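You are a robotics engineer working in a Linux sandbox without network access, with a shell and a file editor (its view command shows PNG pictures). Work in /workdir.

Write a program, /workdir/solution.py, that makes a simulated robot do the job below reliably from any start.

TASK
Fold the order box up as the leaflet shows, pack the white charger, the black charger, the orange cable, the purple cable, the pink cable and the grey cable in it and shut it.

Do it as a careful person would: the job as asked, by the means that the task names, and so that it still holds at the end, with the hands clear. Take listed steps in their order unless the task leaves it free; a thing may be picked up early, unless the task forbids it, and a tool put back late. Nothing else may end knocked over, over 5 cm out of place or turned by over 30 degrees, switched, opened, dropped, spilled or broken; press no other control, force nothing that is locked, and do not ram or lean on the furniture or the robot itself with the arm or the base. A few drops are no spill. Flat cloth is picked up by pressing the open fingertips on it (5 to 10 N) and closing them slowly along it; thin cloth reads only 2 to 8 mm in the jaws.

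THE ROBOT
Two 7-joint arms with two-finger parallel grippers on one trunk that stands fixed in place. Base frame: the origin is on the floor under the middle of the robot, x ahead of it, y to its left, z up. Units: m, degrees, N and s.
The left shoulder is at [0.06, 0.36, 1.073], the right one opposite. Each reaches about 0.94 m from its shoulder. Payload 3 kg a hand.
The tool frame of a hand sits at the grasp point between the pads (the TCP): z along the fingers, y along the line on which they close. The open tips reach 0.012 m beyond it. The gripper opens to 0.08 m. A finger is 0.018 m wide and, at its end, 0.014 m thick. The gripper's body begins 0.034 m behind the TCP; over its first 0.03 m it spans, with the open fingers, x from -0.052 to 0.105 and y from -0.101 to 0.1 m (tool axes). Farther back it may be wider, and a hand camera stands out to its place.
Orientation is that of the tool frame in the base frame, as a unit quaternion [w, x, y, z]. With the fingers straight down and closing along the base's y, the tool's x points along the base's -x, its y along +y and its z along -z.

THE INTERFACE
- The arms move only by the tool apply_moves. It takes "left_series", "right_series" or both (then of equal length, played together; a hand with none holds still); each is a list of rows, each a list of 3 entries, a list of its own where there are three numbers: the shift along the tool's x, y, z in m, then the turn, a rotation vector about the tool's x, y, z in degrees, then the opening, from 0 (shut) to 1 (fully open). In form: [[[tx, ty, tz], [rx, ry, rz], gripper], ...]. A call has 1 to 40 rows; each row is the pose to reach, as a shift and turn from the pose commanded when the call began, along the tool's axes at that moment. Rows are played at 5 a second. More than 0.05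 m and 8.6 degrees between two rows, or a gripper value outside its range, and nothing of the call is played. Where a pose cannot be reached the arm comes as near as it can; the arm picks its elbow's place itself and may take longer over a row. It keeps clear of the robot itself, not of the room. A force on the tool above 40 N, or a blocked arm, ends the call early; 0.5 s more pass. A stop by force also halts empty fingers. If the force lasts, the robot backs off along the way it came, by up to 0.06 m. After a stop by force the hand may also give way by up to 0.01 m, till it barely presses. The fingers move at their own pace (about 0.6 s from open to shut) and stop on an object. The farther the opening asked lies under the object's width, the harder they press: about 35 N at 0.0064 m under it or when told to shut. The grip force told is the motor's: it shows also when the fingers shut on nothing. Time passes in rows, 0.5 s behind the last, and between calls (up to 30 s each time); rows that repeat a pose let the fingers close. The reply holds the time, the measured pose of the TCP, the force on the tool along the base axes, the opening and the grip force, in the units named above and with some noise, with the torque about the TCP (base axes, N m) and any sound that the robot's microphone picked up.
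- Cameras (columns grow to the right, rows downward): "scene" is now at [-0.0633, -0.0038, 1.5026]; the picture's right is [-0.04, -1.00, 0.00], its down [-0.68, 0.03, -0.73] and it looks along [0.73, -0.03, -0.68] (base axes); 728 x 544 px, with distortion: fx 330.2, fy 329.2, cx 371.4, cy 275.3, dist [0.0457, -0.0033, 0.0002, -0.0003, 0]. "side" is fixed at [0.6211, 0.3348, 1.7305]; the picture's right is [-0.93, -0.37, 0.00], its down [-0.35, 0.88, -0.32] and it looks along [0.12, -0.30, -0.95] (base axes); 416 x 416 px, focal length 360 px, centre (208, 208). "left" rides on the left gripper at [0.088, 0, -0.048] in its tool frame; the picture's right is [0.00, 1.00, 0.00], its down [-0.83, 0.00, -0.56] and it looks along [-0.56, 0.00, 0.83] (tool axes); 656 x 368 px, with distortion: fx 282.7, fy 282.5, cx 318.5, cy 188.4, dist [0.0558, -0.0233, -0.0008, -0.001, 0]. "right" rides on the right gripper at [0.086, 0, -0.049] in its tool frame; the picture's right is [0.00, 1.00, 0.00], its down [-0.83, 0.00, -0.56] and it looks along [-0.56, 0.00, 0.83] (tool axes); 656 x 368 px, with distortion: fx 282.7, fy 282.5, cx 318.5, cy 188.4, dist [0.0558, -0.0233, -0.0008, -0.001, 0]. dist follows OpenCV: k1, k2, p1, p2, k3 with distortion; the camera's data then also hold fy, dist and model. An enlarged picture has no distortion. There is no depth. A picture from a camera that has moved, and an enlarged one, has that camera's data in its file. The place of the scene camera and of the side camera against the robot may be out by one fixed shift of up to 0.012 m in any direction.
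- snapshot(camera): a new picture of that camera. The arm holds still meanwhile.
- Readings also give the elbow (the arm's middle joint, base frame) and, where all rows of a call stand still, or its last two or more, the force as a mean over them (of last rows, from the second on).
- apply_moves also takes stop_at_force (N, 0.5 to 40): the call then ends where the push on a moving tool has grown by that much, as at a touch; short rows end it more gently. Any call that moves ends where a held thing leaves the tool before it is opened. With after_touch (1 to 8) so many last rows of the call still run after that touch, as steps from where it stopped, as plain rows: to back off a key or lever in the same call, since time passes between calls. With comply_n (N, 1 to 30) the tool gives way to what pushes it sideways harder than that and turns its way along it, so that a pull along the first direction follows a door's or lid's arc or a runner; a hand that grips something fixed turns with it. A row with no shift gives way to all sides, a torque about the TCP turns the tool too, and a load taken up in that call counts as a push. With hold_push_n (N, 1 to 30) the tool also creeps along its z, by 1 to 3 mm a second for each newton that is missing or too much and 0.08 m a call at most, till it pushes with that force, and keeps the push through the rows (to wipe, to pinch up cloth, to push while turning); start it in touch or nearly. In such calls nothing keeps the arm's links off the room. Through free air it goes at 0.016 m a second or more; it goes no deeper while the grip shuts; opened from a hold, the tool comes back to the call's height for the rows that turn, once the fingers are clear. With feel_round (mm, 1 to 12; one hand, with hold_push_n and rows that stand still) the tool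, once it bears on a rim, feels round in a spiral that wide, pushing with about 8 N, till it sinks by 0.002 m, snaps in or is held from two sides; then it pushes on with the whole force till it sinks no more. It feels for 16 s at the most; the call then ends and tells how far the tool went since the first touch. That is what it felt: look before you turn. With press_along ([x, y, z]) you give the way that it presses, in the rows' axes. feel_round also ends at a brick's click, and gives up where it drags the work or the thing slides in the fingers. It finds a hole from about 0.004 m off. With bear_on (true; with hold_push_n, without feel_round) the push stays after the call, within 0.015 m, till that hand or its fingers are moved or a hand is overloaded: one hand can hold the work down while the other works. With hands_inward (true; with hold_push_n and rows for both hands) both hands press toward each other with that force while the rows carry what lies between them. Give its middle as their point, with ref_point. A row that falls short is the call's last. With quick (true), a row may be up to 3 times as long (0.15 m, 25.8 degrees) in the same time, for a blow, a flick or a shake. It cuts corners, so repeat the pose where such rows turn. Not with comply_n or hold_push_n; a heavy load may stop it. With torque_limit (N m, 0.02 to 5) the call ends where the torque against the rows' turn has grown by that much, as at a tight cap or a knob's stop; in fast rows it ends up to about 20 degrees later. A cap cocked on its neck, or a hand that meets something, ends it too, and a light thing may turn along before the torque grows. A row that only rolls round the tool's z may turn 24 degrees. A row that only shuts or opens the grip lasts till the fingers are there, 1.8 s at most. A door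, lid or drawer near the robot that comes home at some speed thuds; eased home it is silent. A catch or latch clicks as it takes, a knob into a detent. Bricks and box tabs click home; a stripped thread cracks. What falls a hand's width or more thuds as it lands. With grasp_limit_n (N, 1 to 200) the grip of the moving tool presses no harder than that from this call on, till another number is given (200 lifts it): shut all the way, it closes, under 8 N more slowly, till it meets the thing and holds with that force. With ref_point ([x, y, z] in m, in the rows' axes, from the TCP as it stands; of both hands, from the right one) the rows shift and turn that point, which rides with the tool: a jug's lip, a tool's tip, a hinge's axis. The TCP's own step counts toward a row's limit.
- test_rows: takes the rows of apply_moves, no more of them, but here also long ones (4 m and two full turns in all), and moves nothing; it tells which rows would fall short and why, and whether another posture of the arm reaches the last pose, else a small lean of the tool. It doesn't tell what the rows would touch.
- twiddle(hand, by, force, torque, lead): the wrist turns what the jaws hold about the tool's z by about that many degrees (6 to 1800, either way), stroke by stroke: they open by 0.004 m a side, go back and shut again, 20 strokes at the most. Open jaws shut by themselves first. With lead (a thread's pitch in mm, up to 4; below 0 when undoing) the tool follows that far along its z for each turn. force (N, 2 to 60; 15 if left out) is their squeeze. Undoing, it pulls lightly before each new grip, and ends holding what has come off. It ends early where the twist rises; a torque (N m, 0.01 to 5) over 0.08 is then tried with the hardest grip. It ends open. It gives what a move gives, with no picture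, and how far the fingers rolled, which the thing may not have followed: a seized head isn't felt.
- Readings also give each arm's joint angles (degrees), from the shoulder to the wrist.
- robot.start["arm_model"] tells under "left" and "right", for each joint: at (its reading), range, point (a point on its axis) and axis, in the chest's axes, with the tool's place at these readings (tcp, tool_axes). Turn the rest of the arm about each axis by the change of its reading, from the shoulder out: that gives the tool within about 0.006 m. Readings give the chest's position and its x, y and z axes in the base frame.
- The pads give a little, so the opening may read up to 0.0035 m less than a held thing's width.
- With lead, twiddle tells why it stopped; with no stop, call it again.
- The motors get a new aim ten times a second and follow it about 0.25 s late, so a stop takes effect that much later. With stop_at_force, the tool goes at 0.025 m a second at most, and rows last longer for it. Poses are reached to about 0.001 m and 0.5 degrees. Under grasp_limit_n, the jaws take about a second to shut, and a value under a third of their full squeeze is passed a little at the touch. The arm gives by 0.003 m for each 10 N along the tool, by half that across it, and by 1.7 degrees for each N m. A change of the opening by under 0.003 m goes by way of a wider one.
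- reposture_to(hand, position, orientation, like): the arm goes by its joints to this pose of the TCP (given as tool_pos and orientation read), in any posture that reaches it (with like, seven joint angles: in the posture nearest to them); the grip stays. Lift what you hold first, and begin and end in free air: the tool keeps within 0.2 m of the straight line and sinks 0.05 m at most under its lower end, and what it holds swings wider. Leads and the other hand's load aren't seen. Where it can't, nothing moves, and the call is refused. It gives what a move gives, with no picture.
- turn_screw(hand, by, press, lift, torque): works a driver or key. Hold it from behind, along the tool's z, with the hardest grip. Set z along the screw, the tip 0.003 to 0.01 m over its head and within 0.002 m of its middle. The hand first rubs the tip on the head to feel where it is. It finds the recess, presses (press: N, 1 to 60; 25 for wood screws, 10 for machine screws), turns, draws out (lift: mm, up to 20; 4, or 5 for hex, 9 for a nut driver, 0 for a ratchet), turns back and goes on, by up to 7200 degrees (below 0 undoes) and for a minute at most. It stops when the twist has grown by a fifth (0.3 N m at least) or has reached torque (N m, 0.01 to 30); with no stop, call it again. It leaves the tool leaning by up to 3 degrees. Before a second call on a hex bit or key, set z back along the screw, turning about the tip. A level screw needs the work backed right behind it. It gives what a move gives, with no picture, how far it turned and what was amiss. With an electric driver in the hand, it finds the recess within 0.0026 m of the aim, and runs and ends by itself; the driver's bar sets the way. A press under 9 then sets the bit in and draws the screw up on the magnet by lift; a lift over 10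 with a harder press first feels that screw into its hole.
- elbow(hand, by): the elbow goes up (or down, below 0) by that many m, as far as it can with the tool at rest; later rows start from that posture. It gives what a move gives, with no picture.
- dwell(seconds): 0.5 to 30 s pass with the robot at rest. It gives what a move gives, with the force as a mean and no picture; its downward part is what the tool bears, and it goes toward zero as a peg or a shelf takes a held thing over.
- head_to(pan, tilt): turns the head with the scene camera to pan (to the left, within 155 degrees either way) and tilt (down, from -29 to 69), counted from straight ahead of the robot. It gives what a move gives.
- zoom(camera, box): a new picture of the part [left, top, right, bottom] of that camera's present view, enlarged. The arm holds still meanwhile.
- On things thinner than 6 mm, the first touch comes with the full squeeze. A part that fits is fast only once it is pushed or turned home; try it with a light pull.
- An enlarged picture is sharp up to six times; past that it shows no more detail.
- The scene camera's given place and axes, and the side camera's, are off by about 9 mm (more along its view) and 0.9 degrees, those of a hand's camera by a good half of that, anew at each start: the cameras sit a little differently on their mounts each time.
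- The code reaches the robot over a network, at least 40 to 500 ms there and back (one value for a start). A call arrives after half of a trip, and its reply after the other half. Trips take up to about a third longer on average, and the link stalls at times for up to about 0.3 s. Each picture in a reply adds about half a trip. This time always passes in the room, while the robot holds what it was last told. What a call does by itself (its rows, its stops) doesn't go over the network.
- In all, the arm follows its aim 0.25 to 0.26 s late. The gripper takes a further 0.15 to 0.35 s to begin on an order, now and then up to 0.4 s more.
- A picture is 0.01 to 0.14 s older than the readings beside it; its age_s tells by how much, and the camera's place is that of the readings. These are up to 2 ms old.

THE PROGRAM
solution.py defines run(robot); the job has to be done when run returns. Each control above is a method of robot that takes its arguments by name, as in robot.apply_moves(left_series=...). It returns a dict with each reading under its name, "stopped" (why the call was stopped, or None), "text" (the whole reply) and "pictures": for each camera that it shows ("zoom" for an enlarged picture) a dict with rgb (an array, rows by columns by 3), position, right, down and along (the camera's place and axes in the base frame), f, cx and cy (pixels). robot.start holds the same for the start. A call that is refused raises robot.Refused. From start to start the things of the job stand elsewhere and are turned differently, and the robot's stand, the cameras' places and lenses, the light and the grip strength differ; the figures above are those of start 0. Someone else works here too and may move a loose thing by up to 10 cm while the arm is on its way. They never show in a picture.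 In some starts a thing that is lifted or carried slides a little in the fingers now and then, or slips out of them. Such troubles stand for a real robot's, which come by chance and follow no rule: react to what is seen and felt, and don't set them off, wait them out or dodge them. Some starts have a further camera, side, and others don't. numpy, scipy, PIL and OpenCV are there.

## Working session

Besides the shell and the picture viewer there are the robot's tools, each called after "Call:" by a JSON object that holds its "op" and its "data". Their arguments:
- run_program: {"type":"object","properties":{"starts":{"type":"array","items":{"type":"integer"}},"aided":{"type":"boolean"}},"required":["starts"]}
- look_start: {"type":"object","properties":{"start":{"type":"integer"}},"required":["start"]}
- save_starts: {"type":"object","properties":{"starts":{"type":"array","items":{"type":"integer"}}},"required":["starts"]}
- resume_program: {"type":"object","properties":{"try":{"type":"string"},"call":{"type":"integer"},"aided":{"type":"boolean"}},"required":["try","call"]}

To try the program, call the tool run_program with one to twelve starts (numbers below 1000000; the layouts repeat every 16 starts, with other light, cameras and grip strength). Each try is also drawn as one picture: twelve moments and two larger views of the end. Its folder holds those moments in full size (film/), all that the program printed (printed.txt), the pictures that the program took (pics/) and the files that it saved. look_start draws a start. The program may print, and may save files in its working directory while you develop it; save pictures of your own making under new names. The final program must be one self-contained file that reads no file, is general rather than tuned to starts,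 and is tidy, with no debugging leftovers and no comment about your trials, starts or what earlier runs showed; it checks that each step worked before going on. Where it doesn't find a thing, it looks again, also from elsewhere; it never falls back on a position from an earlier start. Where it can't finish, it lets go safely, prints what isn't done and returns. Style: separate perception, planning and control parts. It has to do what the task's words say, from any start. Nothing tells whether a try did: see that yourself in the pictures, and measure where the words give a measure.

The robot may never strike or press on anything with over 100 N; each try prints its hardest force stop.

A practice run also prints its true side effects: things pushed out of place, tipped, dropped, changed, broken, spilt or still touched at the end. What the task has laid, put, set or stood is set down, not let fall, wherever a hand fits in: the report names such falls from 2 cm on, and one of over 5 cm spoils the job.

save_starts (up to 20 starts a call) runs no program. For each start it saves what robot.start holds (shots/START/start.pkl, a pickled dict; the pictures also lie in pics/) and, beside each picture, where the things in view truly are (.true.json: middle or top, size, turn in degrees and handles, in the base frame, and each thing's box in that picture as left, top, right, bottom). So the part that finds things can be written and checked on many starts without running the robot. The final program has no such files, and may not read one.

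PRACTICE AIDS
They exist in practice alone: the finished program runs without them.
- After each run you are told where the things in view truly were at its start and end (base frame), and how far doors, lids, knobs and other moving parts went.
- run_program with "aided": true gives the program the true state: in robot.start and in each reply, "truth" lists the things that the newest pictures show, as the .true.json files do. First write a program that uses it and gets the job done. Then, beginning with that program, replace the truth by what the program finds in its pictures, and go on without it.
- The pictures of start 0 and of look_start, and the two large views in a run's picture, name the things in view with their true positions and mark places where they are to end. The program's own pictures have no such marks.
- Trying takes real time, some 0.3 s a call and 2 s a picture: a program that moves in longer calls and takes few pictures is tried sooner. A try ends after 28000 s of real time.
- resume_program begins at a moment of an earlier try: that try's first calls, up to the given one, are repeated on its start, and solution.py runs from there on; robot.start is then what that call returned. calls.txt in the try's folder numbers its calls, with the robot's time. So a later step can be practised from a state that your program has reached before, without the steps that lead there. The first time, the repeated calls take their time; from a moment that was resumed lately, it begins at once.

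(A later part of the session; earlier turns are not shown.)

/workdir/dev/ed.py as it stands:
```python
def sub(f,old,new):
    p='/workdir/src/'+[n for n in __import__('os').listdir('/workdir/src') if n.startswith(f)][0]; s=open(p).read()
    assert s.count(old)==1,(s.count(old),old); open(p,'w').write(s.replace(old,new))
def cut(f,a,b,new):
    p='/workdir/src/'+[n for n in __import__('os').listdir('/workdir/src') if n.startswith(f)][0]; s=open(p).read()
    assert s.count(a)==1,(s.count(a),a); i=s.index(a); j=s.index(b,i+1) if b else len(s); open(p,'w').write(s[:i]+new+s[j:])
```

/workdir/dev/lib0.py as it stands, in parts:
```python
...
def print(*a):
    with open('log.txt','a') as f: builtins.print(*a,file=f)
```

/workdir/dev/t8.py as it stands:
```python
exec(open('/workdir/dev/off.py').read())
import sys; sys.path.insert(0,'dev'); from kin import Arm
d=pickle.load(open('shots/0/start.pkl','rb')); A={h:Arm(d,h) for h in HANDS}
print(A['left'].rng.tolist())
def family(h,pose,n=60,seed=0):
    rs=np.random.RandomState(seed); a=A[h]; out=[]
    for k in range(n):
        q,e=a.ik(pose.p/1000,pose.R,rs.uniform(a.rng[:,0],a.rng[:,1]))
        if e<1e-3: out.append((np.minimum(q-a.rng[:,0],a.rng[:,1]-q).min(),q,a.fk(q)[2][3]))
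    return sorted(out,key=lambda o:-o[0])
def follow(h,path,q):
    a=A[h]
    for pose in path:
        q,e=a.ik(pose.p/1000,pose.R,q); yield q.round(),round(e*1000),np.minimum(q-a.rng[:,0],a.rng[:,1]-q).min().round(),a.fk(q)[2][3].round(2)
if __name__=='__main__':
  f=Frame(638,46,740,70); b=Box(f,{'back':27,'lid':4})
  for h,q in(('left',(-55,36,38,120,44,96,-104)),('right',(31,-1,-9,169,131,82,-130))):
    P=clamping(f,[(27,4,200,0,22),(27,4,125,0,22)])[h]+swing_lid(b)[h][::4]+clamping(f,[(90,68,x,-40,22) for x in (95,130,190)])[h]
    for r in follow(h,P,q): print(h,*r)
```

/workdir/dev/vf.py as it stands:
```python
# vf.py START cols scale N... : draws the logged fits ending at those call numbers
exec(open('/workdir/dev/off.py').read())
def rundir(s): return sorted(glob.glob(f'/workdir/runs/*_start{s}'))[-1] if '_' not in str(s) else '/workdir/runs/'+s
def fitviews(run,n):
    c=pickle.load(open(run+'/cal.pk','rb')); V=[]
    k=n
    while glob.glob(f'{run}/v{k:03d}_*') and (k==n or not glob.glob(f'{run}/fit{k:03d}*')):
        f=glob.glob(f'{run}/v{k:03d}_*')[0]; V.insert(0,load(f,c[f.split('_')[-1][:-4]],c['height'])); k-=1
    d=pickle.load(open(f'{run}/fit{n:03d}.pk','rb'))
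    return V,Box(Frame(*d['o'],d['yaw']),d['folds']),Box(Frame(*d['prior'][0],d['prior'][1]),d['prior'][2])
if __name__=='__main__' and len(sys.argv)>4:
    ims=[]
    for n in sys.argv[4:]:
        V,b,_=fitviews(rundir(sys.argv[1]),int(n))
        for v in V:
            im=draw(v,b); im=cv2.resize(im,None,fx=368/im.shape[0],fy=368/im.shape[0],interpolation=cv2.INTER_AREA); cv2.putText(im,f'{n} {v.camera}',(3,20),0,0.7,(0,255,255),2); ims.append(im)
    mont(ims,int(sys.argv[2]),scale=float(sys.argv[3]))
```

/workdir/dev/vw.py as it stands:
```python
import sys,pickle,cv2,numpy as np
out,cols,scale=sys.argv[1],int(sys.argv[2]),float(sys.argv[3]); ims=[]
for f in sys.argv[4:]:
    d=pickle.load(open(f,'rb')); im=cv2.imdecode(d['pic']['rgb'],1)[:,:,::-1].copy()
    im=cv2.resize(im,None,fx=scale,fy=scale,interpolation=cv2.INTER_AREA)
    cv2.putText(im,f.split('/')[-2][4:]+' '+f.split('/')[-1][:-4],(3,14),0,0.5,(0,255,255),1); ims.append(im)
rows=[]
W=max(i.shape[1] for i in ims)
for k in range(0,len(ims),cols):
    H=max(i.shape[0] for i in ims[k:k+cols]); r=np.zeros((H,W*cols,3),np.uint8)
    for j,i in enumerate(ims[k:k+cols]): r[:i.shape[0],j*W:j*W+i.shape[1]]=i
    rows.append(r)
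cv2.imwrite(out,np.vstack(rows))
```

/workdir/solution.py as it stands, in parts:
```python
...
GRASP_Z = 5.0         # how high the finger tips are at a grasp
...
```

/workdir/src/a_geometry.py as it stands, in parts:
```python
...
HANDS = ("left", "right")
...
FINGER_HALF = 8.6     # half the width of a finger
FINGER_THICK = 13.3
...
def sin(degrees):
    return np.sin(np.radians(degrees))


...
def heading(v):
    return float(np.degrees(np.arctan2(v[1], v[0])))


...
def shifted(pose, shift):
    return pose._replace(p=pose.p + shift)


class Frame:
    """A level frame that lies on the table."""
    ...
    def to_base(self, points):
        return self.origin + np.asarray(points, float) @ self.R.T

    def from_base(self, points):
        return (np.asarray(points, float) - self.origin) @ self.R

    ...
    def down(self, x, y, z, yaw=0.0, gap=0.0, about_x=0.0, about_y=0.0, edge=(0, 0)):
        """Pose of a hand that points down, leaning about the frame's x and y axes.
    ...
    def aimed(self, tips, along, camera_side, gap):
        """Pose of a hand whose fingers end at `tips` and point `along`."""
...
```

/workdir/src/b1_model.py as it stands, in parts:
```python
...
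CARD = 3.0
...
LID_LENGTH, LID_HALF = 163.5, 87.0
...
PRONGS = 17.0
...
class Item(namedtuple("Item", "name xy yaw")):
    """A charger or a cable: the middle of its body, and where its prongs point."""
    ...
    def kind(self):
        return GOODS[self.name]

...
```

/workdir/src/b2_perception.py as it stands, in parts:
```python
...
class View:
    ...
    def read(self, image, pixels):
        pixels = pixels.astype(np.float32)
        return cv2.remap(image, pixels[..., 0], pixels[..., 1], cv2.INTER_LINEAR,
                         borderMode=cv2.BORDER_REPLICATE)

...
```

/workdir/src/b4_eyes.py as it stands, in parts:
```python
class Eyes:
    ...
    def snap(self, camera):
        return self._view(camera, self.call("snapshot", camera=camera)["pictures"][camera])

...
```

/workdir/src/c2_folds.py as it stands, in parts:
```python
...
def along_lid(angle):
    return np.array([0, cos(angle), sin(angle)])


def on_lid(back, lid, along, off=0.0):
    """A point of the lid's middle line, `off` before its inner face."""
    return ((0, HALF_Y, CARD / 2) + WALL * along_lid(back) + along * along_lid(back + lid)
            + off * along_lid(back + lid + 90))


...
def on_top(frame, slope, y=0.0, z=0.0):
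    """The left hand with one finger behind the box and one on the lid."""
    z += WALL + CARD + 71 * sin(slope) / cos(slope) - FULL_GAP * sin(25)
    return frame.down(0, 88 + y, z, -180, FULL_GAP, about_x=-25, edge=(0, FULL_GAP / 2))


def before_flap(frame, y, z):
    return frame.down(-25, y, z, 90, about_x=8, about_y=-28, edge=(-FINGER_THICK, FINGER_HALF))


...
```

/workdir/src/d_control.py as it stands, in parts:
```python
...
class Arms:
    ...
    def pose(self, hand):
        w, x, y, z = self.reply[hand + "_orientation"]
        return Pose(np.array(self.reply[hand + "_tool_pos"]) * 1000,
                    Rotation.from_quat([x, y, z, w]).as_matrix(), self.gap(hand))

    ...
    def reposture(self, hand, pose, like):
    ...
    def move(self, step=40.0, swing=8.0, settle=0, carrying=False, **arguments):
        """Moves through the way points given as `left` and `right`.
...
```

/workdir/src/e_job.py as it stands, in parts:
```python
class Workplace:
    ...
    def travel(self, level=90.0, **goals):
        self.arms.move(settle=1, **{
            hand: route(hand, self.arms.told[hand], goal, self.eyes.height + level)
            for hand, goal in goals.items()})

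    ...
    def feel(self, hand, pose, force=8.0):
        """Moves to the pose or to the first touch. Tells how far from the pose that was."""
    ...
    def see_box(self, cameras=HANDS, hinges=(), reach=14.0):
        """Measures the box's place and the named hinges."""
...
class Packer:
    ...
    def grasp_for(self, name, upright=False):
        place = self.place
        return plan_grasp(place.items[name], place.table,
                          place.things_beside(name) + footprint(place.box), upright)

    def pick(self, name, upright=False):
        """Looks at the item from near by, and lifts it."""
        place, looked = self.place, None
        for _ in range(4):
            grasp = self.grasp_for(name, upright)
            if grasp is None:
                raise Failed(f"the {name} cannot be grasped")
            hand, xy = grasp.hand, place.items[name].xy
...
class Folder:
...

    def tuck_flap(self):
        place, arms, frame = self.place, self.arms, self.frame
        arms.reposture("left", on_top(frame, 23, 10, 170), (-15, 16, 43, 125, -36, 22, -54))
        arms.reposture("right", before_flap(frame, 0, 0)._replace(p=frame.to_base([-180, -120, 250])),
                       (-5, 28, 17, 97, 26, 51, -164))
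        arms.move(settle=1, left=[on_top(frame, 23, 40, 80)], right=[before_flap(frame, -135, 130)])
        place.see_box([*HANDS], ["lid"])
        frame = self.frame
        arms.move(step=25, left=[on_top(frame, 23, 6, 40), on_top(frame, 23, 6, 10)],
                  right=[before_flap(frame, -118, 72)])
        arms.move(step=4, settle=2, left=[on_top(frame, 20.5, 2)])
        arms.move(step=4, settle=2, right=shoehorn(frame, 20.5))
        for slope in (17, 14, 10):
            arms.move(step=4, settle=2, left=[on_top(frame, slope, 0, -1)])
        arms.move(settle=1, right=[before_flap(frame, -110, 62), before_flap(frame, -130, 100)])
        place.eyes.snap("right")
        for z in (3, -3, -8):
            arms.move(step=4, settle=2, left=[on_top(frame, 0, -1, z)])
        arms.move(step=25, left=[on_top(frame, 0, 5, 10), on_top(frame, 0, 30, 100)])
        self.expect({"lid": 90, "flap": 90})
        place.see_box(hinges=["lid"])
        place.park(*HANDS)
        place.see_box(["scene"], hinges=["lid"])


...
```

```bash
cd /workdir && dev/lg 2 | sed '/== swing/,$d' | sed 's/ J.*//' | grep -v "pick:\|pack:\|ITEMS"; dev/lg 2 "== swing"
```

```text
== pack the white charger @147
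156 t389 set_down:1424 B637,47,71 | r:-42,-24,23 g33.6
157 t391 set_down:1425 B637,47,71 | r:-42,-24,23 g38.6
158 t392 set_down:1427 B637,47,71 | r:-25,-23,92 g38.6
 FIT r q0.71 [637.6 44.5 740.1] 70.9 err [-2.2 -1.3] -0.1 
== pack the black charger @160
169 t414 set_down:1424 B637,47,71 BW=27 | r:-45,49,23 g33.8
170 t416 set_down:1425 B637,48,71 BW=27 | r:-46,49,22 g38.6
171 t417 set_down:1427 B637,48,71 BW=27 | r:-30,50,90 g38.6
 FIT r q0.71 [637.8 45.3 740.1] 70.8 err [-2.3 -1.6] -0.2 
== pack the orange cable @173
182 t442 set_down:1424 B637,48,71 | r:43,-36,22 g26.3
 !! ["stopped in row 17 (right hand): changed by as much as was asked
183 t444 set_down:1425 B637,48,71 | r:43,-36,22 g32.6
184 t446 set_down:1427 B637,48,71 | r:30,-36,91 g32.6
 FIT r q0.70 [639.9 50. 740.1] 70.9 err [2.8 -2. ] -0.1 
== pack the purple cable @186
195 t470 set_down:1424 B637,48,71 BW=27 | r:47,39,22 g26.3
196 t472 set_down:1425 B637,48,71 BW=27 | r:47,39,22 g32.2
197 t474 set_down:1427 B637,48,71 BW=27 | r:33,40,91 g32.2
 FIT r q0.71 [637.8 45. 740.1] 70.9 err [-2.6 -1.8] -0.1 
== pack the pink cable @199
208 t496 set_down:1424 B637,48,71 | r:2,-35,39 F0,0,2 g26.4
 !! ["stopped in row 14 (right hand): changed by as much as was asked
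209 t497 set_down:1425 B637,48,71 | r:2,-34,39 g32.7
210 t499 set_down:1427 B637,48,71 | r:-1,-34,110 g32.7
 FIT r q0.71 [638. 45. 740.1] 70.8 err [-2.5 -2. ] -0.2 
== pack the grey cable @212
221 t522 set_down:1424 B637,48,71 BW=27 | r:-2,40,21 g26.7
 !! ["stopped in row 17 (right hand): changed by as much as was asked
222 t524 set_down:1425 B637,48,71 BW=27 | r:-2,40,21 g32.3
223 t526 set_down:1427 B637,48,71 BW=27 | r:-1,40,93 g32.3
 FIT r q0.71 [637.8 45. 740.1] 70.8 err [-2.6 -1.7] -0.2 
== swing the lid over @225
226 t533 park:1297 B637,48,71 | l:442,476,312 J-16,-33,-27,150,-16,61,-31 r:-732,72,309 J8,-44,-48,149,-34,67,-16
 FIT s q0.77 [637.5 47.7 740.1] 70.8 err [-0.1 -0.5] -0.2 
 FIT s q0.85 [638.4 48.1 740.1] 70.7 err [0.5 -1.3] -0.3 BW:27/27
228 t536 swing_lid:1623 B637,48,71 BW=27 LID=4 LW=50 RW=50 FL=58 | l:215,222,205 J-57,26,37,130,52,87,-108
229 t541 swing_lid:1623 B637,48,71 BW=27 LID=4 LW=50 RW=50 FL=58 | r:-209,221,204 J37,-5,-13,169,132,74,-129
230 t543 swing_lid:1624 B637,48,71 BW=27 LID=4 LW=50 RW=50 FL=58 | l:215,225,105 F1,1,-2 g0 J-52,41,32,126,47,79,-114 r:-209,219,105 g0.2 J35,22,-12,162,133,91,-139
 FIT l+r+s q0.70 [638. 47.6 740.1] 70.6 err [-0. -1.1] -0.4 
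 FIT l+r+s q0.69 [636.4 47.8 740.1] 70.7 err [-0.4 0.5] -0.3 BW:29/27 LID:2/4 LW:54/50 RW:49/50
234 t545 swing_lid:1628 B637,48,71 BW=27 LID=4 LW=50 RW=50 FL=58 | l:140,228,99 g0 J-50,39,36,134,54,71,-118 r:-136,226,96 g0.2 J39,26,-5,153,144,86,-137
235 t548 swing_lid:1629 B638,49,71 BW=26 LID=4 LW=97 RW=100 FL=58 | l:100,224,105 F7,0,0 g0 J-48,38,39,137,58,68,-119 r:-98,222,105 F-7,0,0 g0.2 J40,26,-3,148,147,81,-135
236 t557 swing_lid:1631 B674,35,71 LID=52 LW=99 RW=97 FL=58 | l:100,-19,106 F7,1,3 g0 J-16,63,28,79,60,74,19 r:-99,-22,105 F-7,1,-1 g0.2 J17,42,-4,112,120,74,-3
237 t559 swing_lid:1631 B673,34,72 LID=66 LW=99 RW=96 FL=58 | l:100,-31,77 F8,0,1 g0 J-14,68,26,73,60,75,34 r:-99,-31,76 F-7,0,0 g0.2 J15,47,-2,108,119,74,11
238 t561 swing_lid:1632 B673,34,71 LID=66 LW=87 RW=87 | l:133,-30,75 g0 J-15,70,25,69,59,79,36 r:-131,-32,77 g0.2 J14,46,-5,111,117,77,10
239 t562 swing_lid:1633 B673,34,71 LID=66 LW=87 RW=87 FL=58 | l:202,39,247 J-28,43,26,92,61,86,39 r:-200,41,248 g0.2 J12,10,-6,139,110,74,17
 FIT l+r+s q0.98 [674.6 34.1 740.1] 71 err [0.6 -1.5] 0 
 FIT l+r+s q0.99 [674.4 34. 740.1] 71 err [0.4 -1.3] 0 LID:67/66
== tuck in the flap @242
243 t567 tuck_flap:1642 B673,34,71 WT=78 BW=90 LID=66 LW=87 RW=87 FL=58 | l:0,65,248 J-13,16,41,124,-36,22,-53
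244 t572 tuck_flap:1643 B673,34,71 WT=78 BW=90 LID=66 LW=87 RW=87 FL=58 | r:-179,-122,251 g0.2 J-4,28,16,97,26,52,-165
245 t574 tuck_flap:1645 B673,34,71 BW=90 LID=66 FL=58 | l:0,96,158 J-2,22,27,128,-57,12,-34 r:-20,-146,143 g0.2 J10,59,16,62,18,51,-152
 FIT l+r q0.92 [672.1 33.5 740.1] 70.7 err [-0.7 0.7] -0.3 
 FIT l+r q0.96 [672.5 33.2 740.1] 70.7 err [-0.9 0.2] -0.3 LID:67/66
248 t576 tuck_flap:1648 B673,34,71 BW=90 LID=66 FL=58 | l:0,62,86 J6,35,17,117,-68,10,-25 r:-21,-129,87 g0.2 J10,61,16,67,18,44,-154
249 t578 tuck_flap:1650 B674,34,71 BW=90 LID=67 FL=58 | l:-1,60,75 F-1,1,3 J8,36,15,116,-70,9,-23
250 t582 tuck_flap:1651 B671,35,70 BW=89 LID=70 FL=88 | l:-1,58,74 F0,5,4 J8,36,16,116,-70,9,-24 r:-21,-90,74 F-1,-7,1 g0.2 J10,56,18,79,19,37,-155
251 t583 tuck_flap:1653 B671,35,70 BW=90 LID=70 FL=96 | l:-1,57,73 F2,6,10 J8,37,16,116,-69,9,-24 r:-20,-88,72 F-1,-3,-1 g0.2 J10,56,18,80,20,36,-155
252 t584 tuck_flap:1653 B671,34,70 BW=90 LID=72 FL=99 | l:-1,57,70 F2,7,14 J8,37,15,115,-70,9,-22 r:-18,-87,72 F0,-2,-2 g0.2 J10,56,18,80,20,36,-155
253 t586 tuck_flap:1653 B672,34,70 BW=90 LID=73 FL=100 | l:-1,57,68 F2,8,20 J9,38,14,115,-71,9,-22 r:-19,-87,72 F0,-4,-3 g0.2 J9,56,19,79,20,36,-156
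254 t587 tuck_flap:1654 B672,34,70 WT=78 BW=90 LID=74 LW=87 FL=94 | l:-1,56,65 F0,5,14 J9,38,14,114,-74,8,-20 r:-16,-140,114 g0.2 J9,60,17,64,17,47,-152
256 t589 tuck_flap:1657 B673,33,70 WT=78 BW=90 LID=74 LW=87 FL=94 | l:-1,57,64 F2,9,25 J9,38,14,114,-74,8,-19
257 t590 tuck_flap:1657 B674,33,70 WT=78 BW=90 LID=74 LW=87 FL=94 | l:-1,57,64 F2,10,37 J10,38,13,114,-75,8,-18
258 t591 tuck_flap:1657 B677,32,70 BW=90 LID=76 FL=93 | l:-1,59,64 F1,2,2 J10,38,13,114,-76,7,-17
 !! ['stopped in row 1 (left hand): passed its limit at 42 N 
CRASH move:1222 < tuck_flap:1657 < attempt:1686 < dbg_attempt:1767 Stopped('stopped in row 1 (left hand): passed its limit at 42 N 
```

```bash
cd /workdir && cat > /tmp/e.py <<'E'
exec(open('/workdir/dev/ed.py').read())
cut('c2','def before_flap(',None,'''def against_flap(frame, slope, angle, off=0.0):
    """The level right hand with a corner of its shut fingers on the outside of the flap.

    The lid rises by `slope` towards the front, and the flap falls by `angle`.
    """
    fold = on_lid(90, 90 - slope, LID_LENGTH)
    radius = min(33.0, fold[2] - 59)
    corner = fold + radius * along_lid(180 + angle) + (CARD / 2 + off) * along_lid(90 + angle)
    return frame.aimed(corner + (-56, -FINGER_THICK, FINGER_HALF), (1, 0.15, -0.12), Z, 0)


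''')
cut('e_','    def tuck_flap(self):','        for z in (3, -3, -8)','''    def tuck_flap(self):
        place, arms, frame = self.place, self.arms, self.frame
        arms.reposture("left", on_top(frame, 23, 10, 170), (-15, 16, 43, 125, -36, 22, -54))
        arms.move(settle=1, left=[on_top(frame, 23, 40, 80)],
                  right=[shifted(against_flap(frame, 24, 35, 30), -90 * frame.R[:, 0])])
        place.see_box([*HANDS], ["lid"])
        frame = self.frame
        arms.move(step=25, left=[on_top(frame, 23, 6, 40), on_top(frame, 23, 6, 10)],
                  right=[against_flap(frame, 24, 35, 30), against_flap(frame, 24, 35, 10)])
        arms.move(step=4, settle=2, left=[on_top(frame, 21, 1)])
        arms.move(step=4, settle=2, right=[against_flap(frame, 24 - a / 25, a) for a in range(35, 101, 5)])
        place.eyes.snap("right")
        for slope in (18, 15, 12):
            arms.move(step=3, settle=2, left=[on_top(frame, slope, 0, -6)],
                      right=[against_flap(frame, slope, 100, -1)])
        arms.move(settle=1, step=12, right=[against_flap(frame, 12, 90, 25)])
        arms.move(settle=1, right=[shifted(against_flap(frame, 24, 35, 30), -90 * frame.R[:, 0])])
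        place.eyes.snap("right")
''')
cut('c1','SLOTS = ',None,'''# Each row of three is filled from both ends, and then spread to take the middle one.
SLOTS = {"white charger": (-34, -32), "black charger": (-34, 42), "orange cable": (38, -32),
         "purple cable": (38, 42), "pink cable": (3, -32), "grey cable": (3, 42)}


def packed(frame, grasp):
    """Where the grasped item is to lie in the box, and the hand's pose for that."""
    x, y = SLOTS[grasp.item.name]
    yaw = frame.yaw - 90 + grasp.item.yaw - heading(-grasp.pose.R[:, 0])
    if grasp.item.kind.prongs:
        y -= PRONGS / 2 * sin(yaw - frame.yaw)
    return (Item(grasp.item.name, frame.to_base([x, y, 0])[:2], yaw),
            frame.down(x, y, GRASP_Z + CARD, -90, grasp.width + 5))


def spreading(frame, x, y):
    """Shut fingers go down between two items, and push them apart as they open."""
    return [frame.down(x, y, 9, -90, gap) for gap in (12, 20, 28, 36, 44, 52, 58, 58, 58, 58, 50, 50)]


''')
sub('e_','''        place = self.place
        grasp = self.pick(name, upright=True)
''','''        place = self.place
        x, y = SLOTS[name]
        if abs(x) < 10:
            frame = place.box.frame
            y = np.mean([frame.from_base([*item.xy, 0])[1] for item in self.packed.values()
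                         if SLOTS[item.name][1] == y])
            place.travel(level=75, right=frame.down(x, y, 45, -90))
            place.feel("right", frame.down(x, y, 9, -90))
            self.arms.move(right=spreading(frame, x, y))
        grasp = self.pick(name, upright=True)
''')
E
python3 /tmp/e.py; cat > /tmp/t.py <<'E'
__name__='x'
exec(open('/workdir/dev/t8.py').read())
for fx in(673,690):
  f=Frame(fx,34,740,71)
  for r in follow('right',[shifted(against_flap(f,24,35,30),-90*f.R[:,0]),against_flap(f,24,35,30),against_flap(f,20,100),against_flap(f,12,90,25)],(12,10,-6,139,110,74,17)): print(*r)
E
python3 /tmp/t.py; dev/mk from=054_start2:147
```

```text
[[-164.0, 164.0], [-99.0, 99.0], [-164.0, 164.0], [6.0, 174.0], [-164.0, 164.0], [-33.0, 179.0], [-209.0, 119.0]]
[  8.  48.  -8.  95. 100.  81.  38.] 0 51.0 [ 0.35 -0.33  1.22]
[ 13.  54.  -5.  84. 104.  74.  42.] 0 45.0 [ 0.36 -0.3   1.19]
[ 14.  55.  -3.  91. 106.  74.  34.] 0 44.0 [ 0.36 -0.29  1.19]
[ 13.  61.  -4.  80. 105.  74.  38.] 0 38.0 [ 0.37 -0.29  1.15]
[  8.  51.  -8.  90. 100.  81.  40.] 0 48.0 [ 0.36 -0.33  1.21]
[ 13.  57.  -5.  79. 103.  74.  44.] 0 42.0 [ 0.36 -0.3   1.18]
[ 14.  57.  -3.  86. 106.  73.  36.] 0 42.0 [ 0.36 -0.29  1.18]
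[ 13.  64.  -4.  75. 104.  74.  41.] 0 35.0 [ 0.37 -0.3   1.14]
```

Call:
{"op": "resume_program", "data": {"try": "054_start2", "call": 147, "aided": true}}

```text
start 2: the program ran to its end; ended at 620 s after 125 calls; force stops 0; side effects: none; picture: runs/056_start2/film.png
truly, at the start (base frame, m): order box middle [0.726, 0.013, 0.741], turned 8.0 degrees; white charger middle [0.91, -0.201, 0.752], turned -64.0 degrees; order box inside top [0.725, 0.014, 0.743], turned 8.0 degrees; black charger middle [0.62, -0.296, 0.752], turned -2.0 degrees; orange cable middle [0.661, -0.453, 0.749], turned -118.0 degrees; purple cable middle [0.867, -0.306, 0.749], turned -79.0 degrees; pink cable middle [0.776, -0.293, 0.749], turned 168.0 degrees; grey cable middle [0.639, -0.378, 0.749], turned 163.0 degrees; order box left back ear middle [0.595, 0.106, 0.741], turned to 0.0 degrees (shut 90.0, open 0.0); order box left side middle [0.61, -0.004, 0.741], turned to 0.0 degrees (shut 90.0, open 0.0); order box left lid wing middle [0.589, 0.217, 0.741], turned to 0.0 degrees (shut 90.0, open 0.0); order box left front ear middle [0.626, -0.115, 0.741], turned to -0.0 degrees (shut 90.0, open 0.0); order box back wall middle [0.71, 0.123, 0.741], turned to -0.0 degrees (shut 90.0, open 0.0); order box lid middle [0.695, 0.229, 0.741], turned to 0.0 degrees (shut 90.0, open 0.0); order box inner wall middle [0.75, -0.154, 0.741], turned to -0.0 degrees (shut 90.0, open 0.0); order box front wall middle [0.742, -0.098, 0.741], turned to -0.0 degrees (shut 90.0, open 0.0)
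truly, at the end (base frame, m): order box middle [0.675, 0.034, 0.741], turned 70.0 degrees; white charger middle [0.689, -0.035, 0.755], turned -20.0 degrees; order box inside top [0.674, 0.034, 0.743], turned 70.0 degrees; black charger middle [0.617, -0.009, 0.755], turned -20.0 degrees; orange cable middle [0.731, 0.076, 0.752], turned 160.0 degrees; purple cable middle [0.66, 0.102, 0.752], turned -20.0 degrees; pink cable middle [0.712, 0.02, 0.752], turned 161.0 degrees; grey cable middle [0.639, 0.048, 0.752], turned 160.0 degrees
truly, parts that move: order box left back ear turns from 90 (shut) to 0 (open) degrees: 0 at the start, 0 to 90.2 on the way, 89.8 at the end; order box left side turns from 90 (shut) to 0 (open) degrees: 0 at the start, 0 to 89.3 on the way, 89.3 at the end; order box left lid wing turns from 90 (shut) to 0 (open) degrees: 0 at the start, 0 to 103.9 on the way, 87.8 at the end; order box left front ear turns from 90 (shut) to 0 (open) degrees: -0 at the start, -0 to 89.6 on the way, 89.6 at the end; order box back wall turns from 90 (shut) to 0 (open) degrees: -0 at the start, -0 to 90.5 on the way, 90.3 at the end; order box lid turns from 90 (shut) to 0 (open) degrees: 0 at the start, 0 to 90.7 on the way, 90.7 at the end; order box inner wall turns from 90 (shut) to 0 (open) degrees: -0 at the start, -0 to 100.8 on the way, 100.8 at the end; order box front wall turns from 90 (shut) to 0 (open) degrees: -0 at the start, -0 to 89.6 on the way, 89.5 at the end
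```

```bash
cd /workdir && dev/lg 2 | sed '/== swing/,$d' | grep -A1 "set_down:.* g\(26\|33\)\|!!" | grep -v '^--\|g3[12]\|g38'; dev/lg 2 "== tuck"
```

```text
156 t389 set_down:1425 B637,47,71 | r:-34,-23,20 g33.8
169 t414 set_down:1425 B637,47,71 IW=101 BW=27 | r:-36,49,20 g33.5
 !! ["stopped in row 17 (right hand): changed by as much as was asked
182 t442 set_down:1425 B637,47,71 | r:36,-33,21 g26.3
 !! ["stopped in row 17 (right hand): changed by as much as was asked
195 t470 set_down:1425 B637,47,71 BW=27 | r:35,41,20 F1,0,-2 g26.5
211 t505 set_down:1425 B637,47,71 | r:0,-34,20 g26.3
 !! ["stopped in row 17 (right hand): changed by as much as was asked
227 t540 set_down:1425 B637,47,71 BW=27 | r:1,42,20 g26.2
 !! ["stopped in row 17 (right hand): changed by as much as was asked
== tuck in the flap @248
249 t585 tuck_flap:1651 B673,34,71 WT=78 BW=90 LID=66 LW=87 RW=87 FL=58 | l:1,65,247 J-14,16,42,124,-36,22,-54
250 t587 tuck_flap:1652 B673,34,71 BW=90 LID=66 LW=87 RW=87 FL=58 | l:1,95,158 r:-159,-125,130 g0
 FIT l+r q0.81 [674.5 33.4 740.1] 69.9 err [-0. -1.6] -1.1 
 FIT l+r q0.58 [681. 51.3 740.1] 70.1 err [19. -1.6] -0.9 LID:68/66
253 t590 tuck_flap:1656 B673,34,71 WT=78 BW=90 LID=66 RW=87 FL=58 | l:19,62,88 r:-50,-113,119 g0
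254 t591 tuck_flap:1658 B674,33,71 WT=78 BW=90 LID=68 RW=87 FL=58 | l:20,57,75 F1,1,2
255 t596 tuck_flap:1659 B670,34,69 BW=89 LID=71 FL=109 | l:19,57,74 F4,8,2 r:-51,-87,86 F-5,-9,3 g0
257 t598 tuck_flap:1662 B670,34,69 BW=89 LID=73 FL=109 | l:19,57,71 F2,14,15 r:-51,-89,80 F-5,-11,2 g0
258 t599 tuck_flap:1662 B670,34,69 BW=89 LID=76 FL=108 | l:19,57,67 F2,15,16 r:-51,-90,72 F-5,-12,1 g0
259 t601 tuck_flap:1662 B671,34,69 BW=90 LID=77 FL=107 | l:19,57,64 F3,12,17 r:-51,-91,68 F-5,-9,-1 g0
260 t602 tuck_flap:1664 B674,35,70 BW=90 LID=79 FL=96 | l:18,56,60 F1,3,5 r:-50,-115,69 g0
261 t603 tuck_flap:1665 B675,34,70 BW=90 LID=79 LW=87 RW=87 | l:18,57,60 F1,2,5 r:-141,-120,139 g0
263 t605 tuck_flap:1668 B676,33,70 BW=90 LID=84 LW=88 RW=88 | l:18,57,53 F0,2,5
264 t606 tuck_flap:1668 B676,33,70 BW=90 LID=89 LW=88 RW=88 | l:18,57,48 F1,2,6
265 t608 tuck_flap:1668 B676,33,70 BW=90 LID=91 LW=88 RW=88 | l:18,57,45 F1,1,9
266 t609 tuck_flap:1669 B675,34,70 WT=78 BW=90 LID=91 RW=88 | l:18,87,149
 FIT l+r q0.85 [676.9 34.4 740.1] 69.2 err [1.1 -1.6] -0.8 
 FIT l+r q0.87 [677.2 33.6 740.1] 69.1 err [0.4 -2.2] -0.9 LID:89/91
269 t612 park:1295 B675,34,70 BW=90 LID=91 LW=88 RW=88 | r:-178,-130,250 g0
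270 t615 park:1297 B675,34,70 BW=90 LID=91 LW=88 RW=88 | r:-732,100,313 g0 J-16,-33,-27,150,-16,61,-30
271 t620 park:1298 B675,34,70 | l:435,526,313 r:-732,101,312
 FIT s q0.92 [676.6 33.9 740.1] 69.6 err [0.5 -1.5] -0.4 
 FIT s q0.96 [676.6 34. 740.1] 69.6 err [0.6 -1.5] -0.4 LID:87/91
```

```bash
cd /workdir && python3 dev/vf.py 2 3 0.7 252 268 272 && cp /tmp/a.png /tmp/b.png; python3 dev/vw.py /tmp/c.png 3 0.7 runs/056_start2/v{256,262}_right.pkl; python3 - <<'E'
import cv2,numpy as np
a,b=cv2.imread('/tmp/b.png'),cv2.imread('/tmp/c.png'); W=max(a.shape[1],b.shape[1])
cv2.imwrite('/tmp/a.png',np.vstack([np.pad(x,((0,0),(0,W-x.shape[1]),(0,0))) for x in(a,b)]))
E
```

```text
(no output)
```

View /tmp/a.png

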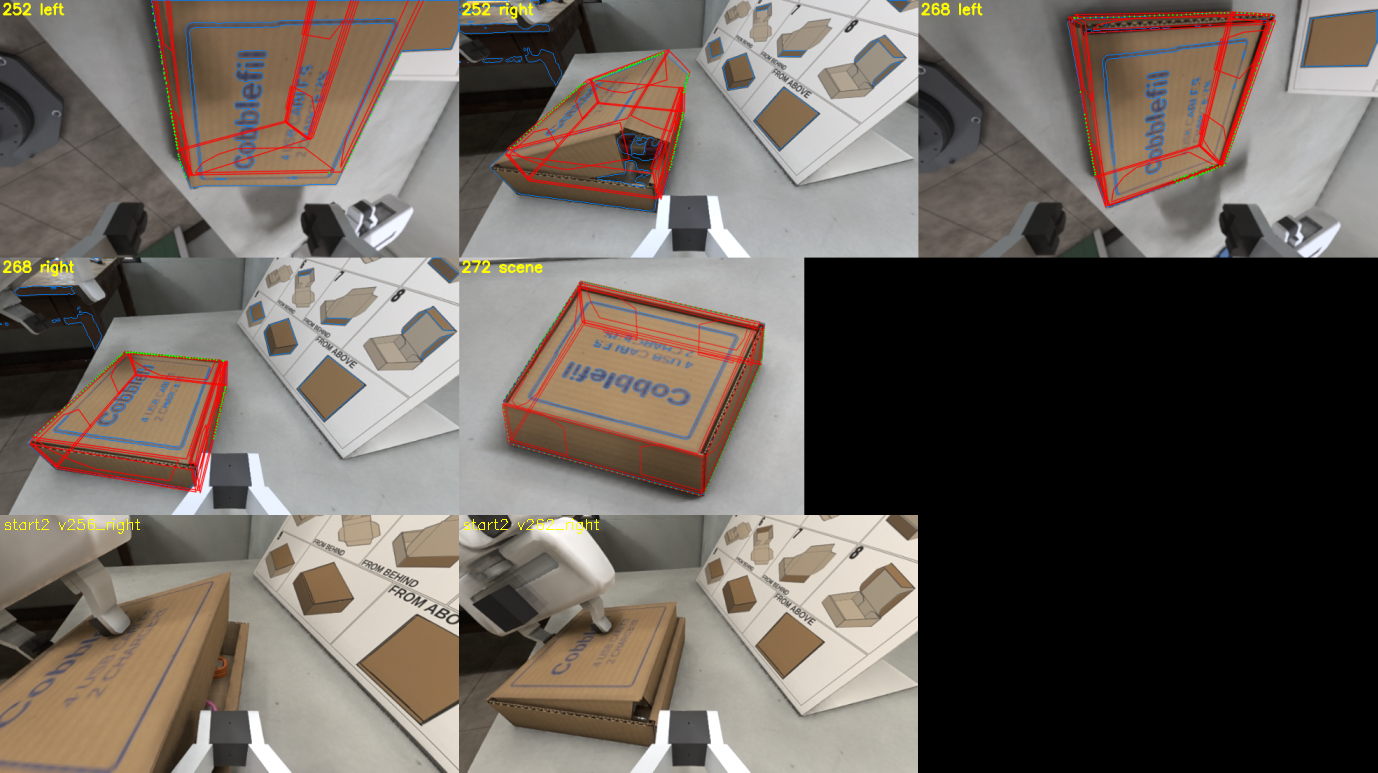

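```bash
cd /workdir; wc -l src/* dev/*; cat dev/mk; cat src/a_geometry.py src/b1_model.py
```

```text
    121 src/a_geometry.py
    106 src/b1_model.py
    287 src/b2_perception.py
    168 src/b3_items.py
     44 src/b4_eyes.py
    216 src/c1_goods.py
    196 src/c2_folds.py
    128 src/d_control.py
    440 src/e_job.py
     23 dev/c1.py
     99 dev/dbg.py
     20 dev/e1.py
     15 dev/e10.py
     28 dev/e11.py
     23 dev/e12.py
     15 dev/e13.py
     21 dev/e14.py
     30 dev/e2.py
     32 dev/e3.py
     29 dev/e4.py
     25 dev/e5.py
     14 dev/e6.py
     18 dev/e7.py
     10 dev/e8.py
     22 dev/e9.py
      6 dev/ed.py
      1 dev/j.py
     45 dev/kin.py
     10 dev/lay.py
    197 dev/layouts.pk
      4 dev/lg
     80 dev/lib0.py
    154 dev/lib1.py
     13 dev/mk
     12 dev/mont.py
     21 dev/off.py
     16 dev/t.py
     26 dev/t2.py
     14 dev/t3.py
     23 dev/t4.py
     26 dev/t5.py
     17 dev/t6.py
     21 dev/t7.py
     19 dev/t8.py
     17 dev/vf.py
     15 dev/vis.py
     13 dev/vw.py
     11 dev/x1.py
   2891 total
#!/usr/bin/env python3
# mk [final] [x=extra] [from=RUN:CALL] [stop=title]
import sys,glob,os,base64,zlib,subprocess
os.chdir('/workdir'); o=dict(a.split('=',1) if '=' in a else (a,1) for a in sys.argv[1:])
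s=''.join(open(f).read() for f in sorted(glob.glob('src/*.py')))
if 'final' not in o:
    s+=open('dev/dbg.py').read()
    if 'from' in o:
        r,c=o['from'].split(':'); s+='STATE=%r\n'%base64.b64encode(zlib.compress(open(f'runs/{r}/st{int(c):03d}.pk','rb').read()))
    if 'stop' in o: s+='STOP=%r\n'%o['stop']
    if 'x' in o: s+=open(f"dev/{o['x']}.py").read()
open('solution.py','w').write(s); compile(s,'solution.py','exec')
subprocess.run('python3 -m pyflakes solution.py 2>/dev/null | grep -v redefinition | head',shell=True)
"""Folds the order box, packs the chargers and the cables and shuts it.

Lengths are in mm and angles in degrees. Heights called z are counted from the table
top. The box frame sits under the middle of the box's base, with y towards the lid.
"""
import re
from collections import namedtuple
from functools import partial
from itertools import product

import cv2
import numpy as np
from scipy.spatial.transform import Rotation

# ======================================================================================
# Geometry
# ======================================================================================

HANDS = ("left", "right")
X, Y, Z = np.eye(3)
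FINGERS_DOWN = np.diag([-1.0, 1.0, -1.0])
TIP = 12.2            # from the TCP to the finger tips
FINGER_HALF = 8.6     # half the width of a finger
FINGER_THICK = 13.3
FULL_GAP = 80.0

Pose = namedtuple("Pose", "p R gap")


class Failed(Exception):
    """A step did not work."""


def sin(degrees):
    return np.sin(np.radians(degrees))


def cos(degrees):
    return np.cos(np.radians(degrees))


def heading(v):
    return float(np.degrees(np.arctan2(v[1], v[0])))


def towards(degrees):
    return np.array([cos(degrees), sin(degrees)])


def wrap(degrees, period=360.0):
    return (degrees + period / 2) % period - period / 2


def unit(v):
    return np.asarray(v, float) / np.linalg.norm(v)


def turn(axis, degrees):
    x, y, z = unit(axis)
    k = np.array([[0, -z, y], [z, 0, -x], [-y, x, 0]])
    return np.eye(3) + sin(degrees) * k + (1 - cos(degrees)) * k @ k


def turn_vector(R):
    return np.degrees(Rotation.from_matrix(R).as_rotvec())


def between(a, b, share):
    swing = Rotation.from_rotvec(np.radians(turn_vector(a.R.T @ b.R)) * share)
    return Pose(a.p + (b.p - a.p) * share, a.R @ swing.as_matrix(),
                a.gap + (b.gap - a.gap) * share)


def shifted(pose, shift):
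    return pose._replace(p=pose.p + shift)


class Frame:
    """A level frame that lies on the table."""

    def __init__(self, x, y, height, yaw=0.0):
        self.origin = np.array([x, y, height], float)
        self.xy = self.origin[:2]
        self.yaw = float(yaw)
        self.R = turn(Z, yaw)

    def to_base(self, points):
        return self.origin + np.asarray(points, float) @ self.R.T

    def from_base(self, points):
        return (np.asarray(points, float) - self.origin) @ self.R

    def moved(self, x=0.0, y=0.0, yaw=0.0):
        return Frame(*self.to_base([x, y, 0]), self.yaw + yaw)

    def blend(self, other, share):
        return Frame(*(self.origin + (other.origin - self.origin) * share),
                     self.yaw + wrap(other.yaw - self.yaw) * share)

    def near(self, other, distance, angle):
        return (np.linalg.norm(self.xy - other.xy) <= distance
                and abs(wrap(self.yaw - other.yaw)) <= angle)

    def down(self, x, y, z, yaw=0.0, gap=0.0, about_x=0.0, about_y=0.0, edge=(0, 0)):
        """Pose of a hand that points down, leaning about the frame's x and y axes.

        The point of the tips that lies `edge` beside their middle is put at (x, y, z).
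        At yaw 0 the fingers close along y and the camera is on the side of -x.
        """
        lean = turn(X, about_x) @ turn(Y, about_y)
        tcp = np.array([x, y, z]) + lean @ [-edge[0], -edge[1], TIP]
        return Pose(self.to_base(tcp), self.R @ lean @ turn(Z, yaw) @ FINGERS_DOWN, gap)

    def aimed(self, tips, along, camera_side, gap):
        """Pose of a hand whose fingers end at `tips` and point `along`."""
        z = unit(along)
        x = unit(camera_side - z * (z @ camera_side))
        return Pose(self.to_base(tips - z * TIP),
                    self.R @ np.stack([x, np.cross(z, x), z], axis=1), gap)


# ======================================================================================
# The things of the job
# ======================================================================================

CARD = 3.0
WALL = 50.0
HALF_X, HALF_Y = 91.5, 86.5
EAR_Y = 83.3
FRONT_EDGE = -191.4
LID_LENGTH, LID_HALF = 163.5, 87.0
FLAP_LENGTH = 42.0
SIGNS = (-1, 1)

Panel = namedtuple("Panel", "parent hinge outward outline")


def make_panels():
    """The panels of the flat blank, each after the one it hangs on."""
    panels = {}

    def add(name, parent, outward, outline):
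        points = np.array(outline, float)
        hinge = np.r_[points[0], CARD / 2]
        if cv2.contourArea(points.astype(np.float32), oriented=True) < 0:
            points = points[::-1]
        panels[name] = Panel(parent, hinge, outward, points)

    def strip(half, start, end):
        return [(-half, start), (half, start), (half, end), (-half, end)]

    add("base", None, Y, strip(HALF_X, -HALF_Y, HALF_Y))
    add("front", "base", -Y, strip(93, -HALF_Y, -137))
    add("rim", "front", -Y, strip(89, -137, -144))
    add("inner", "rim", -Y, [(-89, -144), (89, -144), (86.6, FRONT_EDGE), (-86.6, FRONT_EDGE)])
    add("back", "base", Y, strip(HALF_X, HALF_Y, 136.5))
    add("lid", "back", Y, strip(LID_HALF, 136.5, 300))
    add("flap", "lid", Y, [(-82, 300), (82, 300), (77.5, 323), (70, 341.2), (-70, 341.2),
                           (-77.5, 323)])
    for sx in SIGNS:
        add(("tab", sx), "inner", -Y, np.add(strip(17.5, FRONT_EDGE, -194.5), (sx * 49.5, 0)))
        add(("side", sx), "base", sx * X, np.multiply(
            [(HALF_X, -EAR_Y), (141.5, -EAR_Y), (141.5, EAR_Y), (HALF_X, EAR_Y)], (sx, 1)))
        add(("wing", sx), "lid", sx * X, np.multiply(
            [(LID_HALF, 142), (103, 149), (118.5, 167.7), (129, 190), (129, 276.2),
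             (LID_HALF, 292.4)], (sx, 1)))
        for sy in SIGNS:
            end = 141.8 - 1.3 * sy
            add(("ear", sx, sy), ("side", sx), sy * Y, np.multiply(
                [(94, EAR_Y), (139.6, EAR_Y), (139.6, end - 18.5), (129.5, end), (94, end)],
                (sx, sy)))
    return panels


PANELS = make_panels()


class Box(namedtuple("Box", "frame folds")):
    """Where the box is, and by how much each panel is folded up."""

    def folded(self, folds):
        return Box(self.frame, {**self.folds, **folds})

    def placements(self):
        """For each panel the turn and the shift from the flat blank to the base frame."""
        placed = {None: (self.frame.R, self.frame.origin)}
        for name, panel in PANELS.items():
            R, t = placed[panel.parent]
            if self.folds.get(name):
                fold = turn(np.cross(panel.outward, Z), self.folds[name])
                R, t = R @ fold, R @ (panel.hinge - fold @ panel.hinge) + t
            placed[name] = (R, t)
        return placed


def both(kind, angle):
    return {(kind, sx): angle for sx in SIGNS}


def oval(length, width, squareness, middle=(0, 0)):
    circle = towards(np.arange(7.5, 360, 15)).T
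    return np.sign(circle) * abs(circle) ** (2 / squareness) * [length / 2, width / 2] + middle


PRONGS = 17.0
Kind = namedtuple("Kind", "length width height body prongs")
CHARGER = Kind(40.0, 34.0, 24.0, oval(40, 34, 14), [oval(18, 3.5, 8, (28, 9.5 * s)) for s in SIGNS])
CABLE = Kind(66.0, 27.0, 18.0, oval(66, 26, 2.6), [])
BAND = oval(21, 27.5, 20)
GOODS = {"white charger": CHARGER, "black charger": CHARGER, "orange cable": CABLE,
         "purple cable": CABLE, "pink cable": CABLE, "grey cable": CABLE}


class Item(namedtuple("Item", "name xy yaw")):
    """A charger or a cable: the middle of its body, and where its prongs point."""

    @property
    def kind(self):
        return GOODS[self.name]

    def place(self, points):
        return self.xy + np.asarray(points) @ turn(Z, self.yaw)[:2, :2].T

    def outline(self):
        return self.place(np.concatenate([self.kind.body, *self.kind.prongs]))
```

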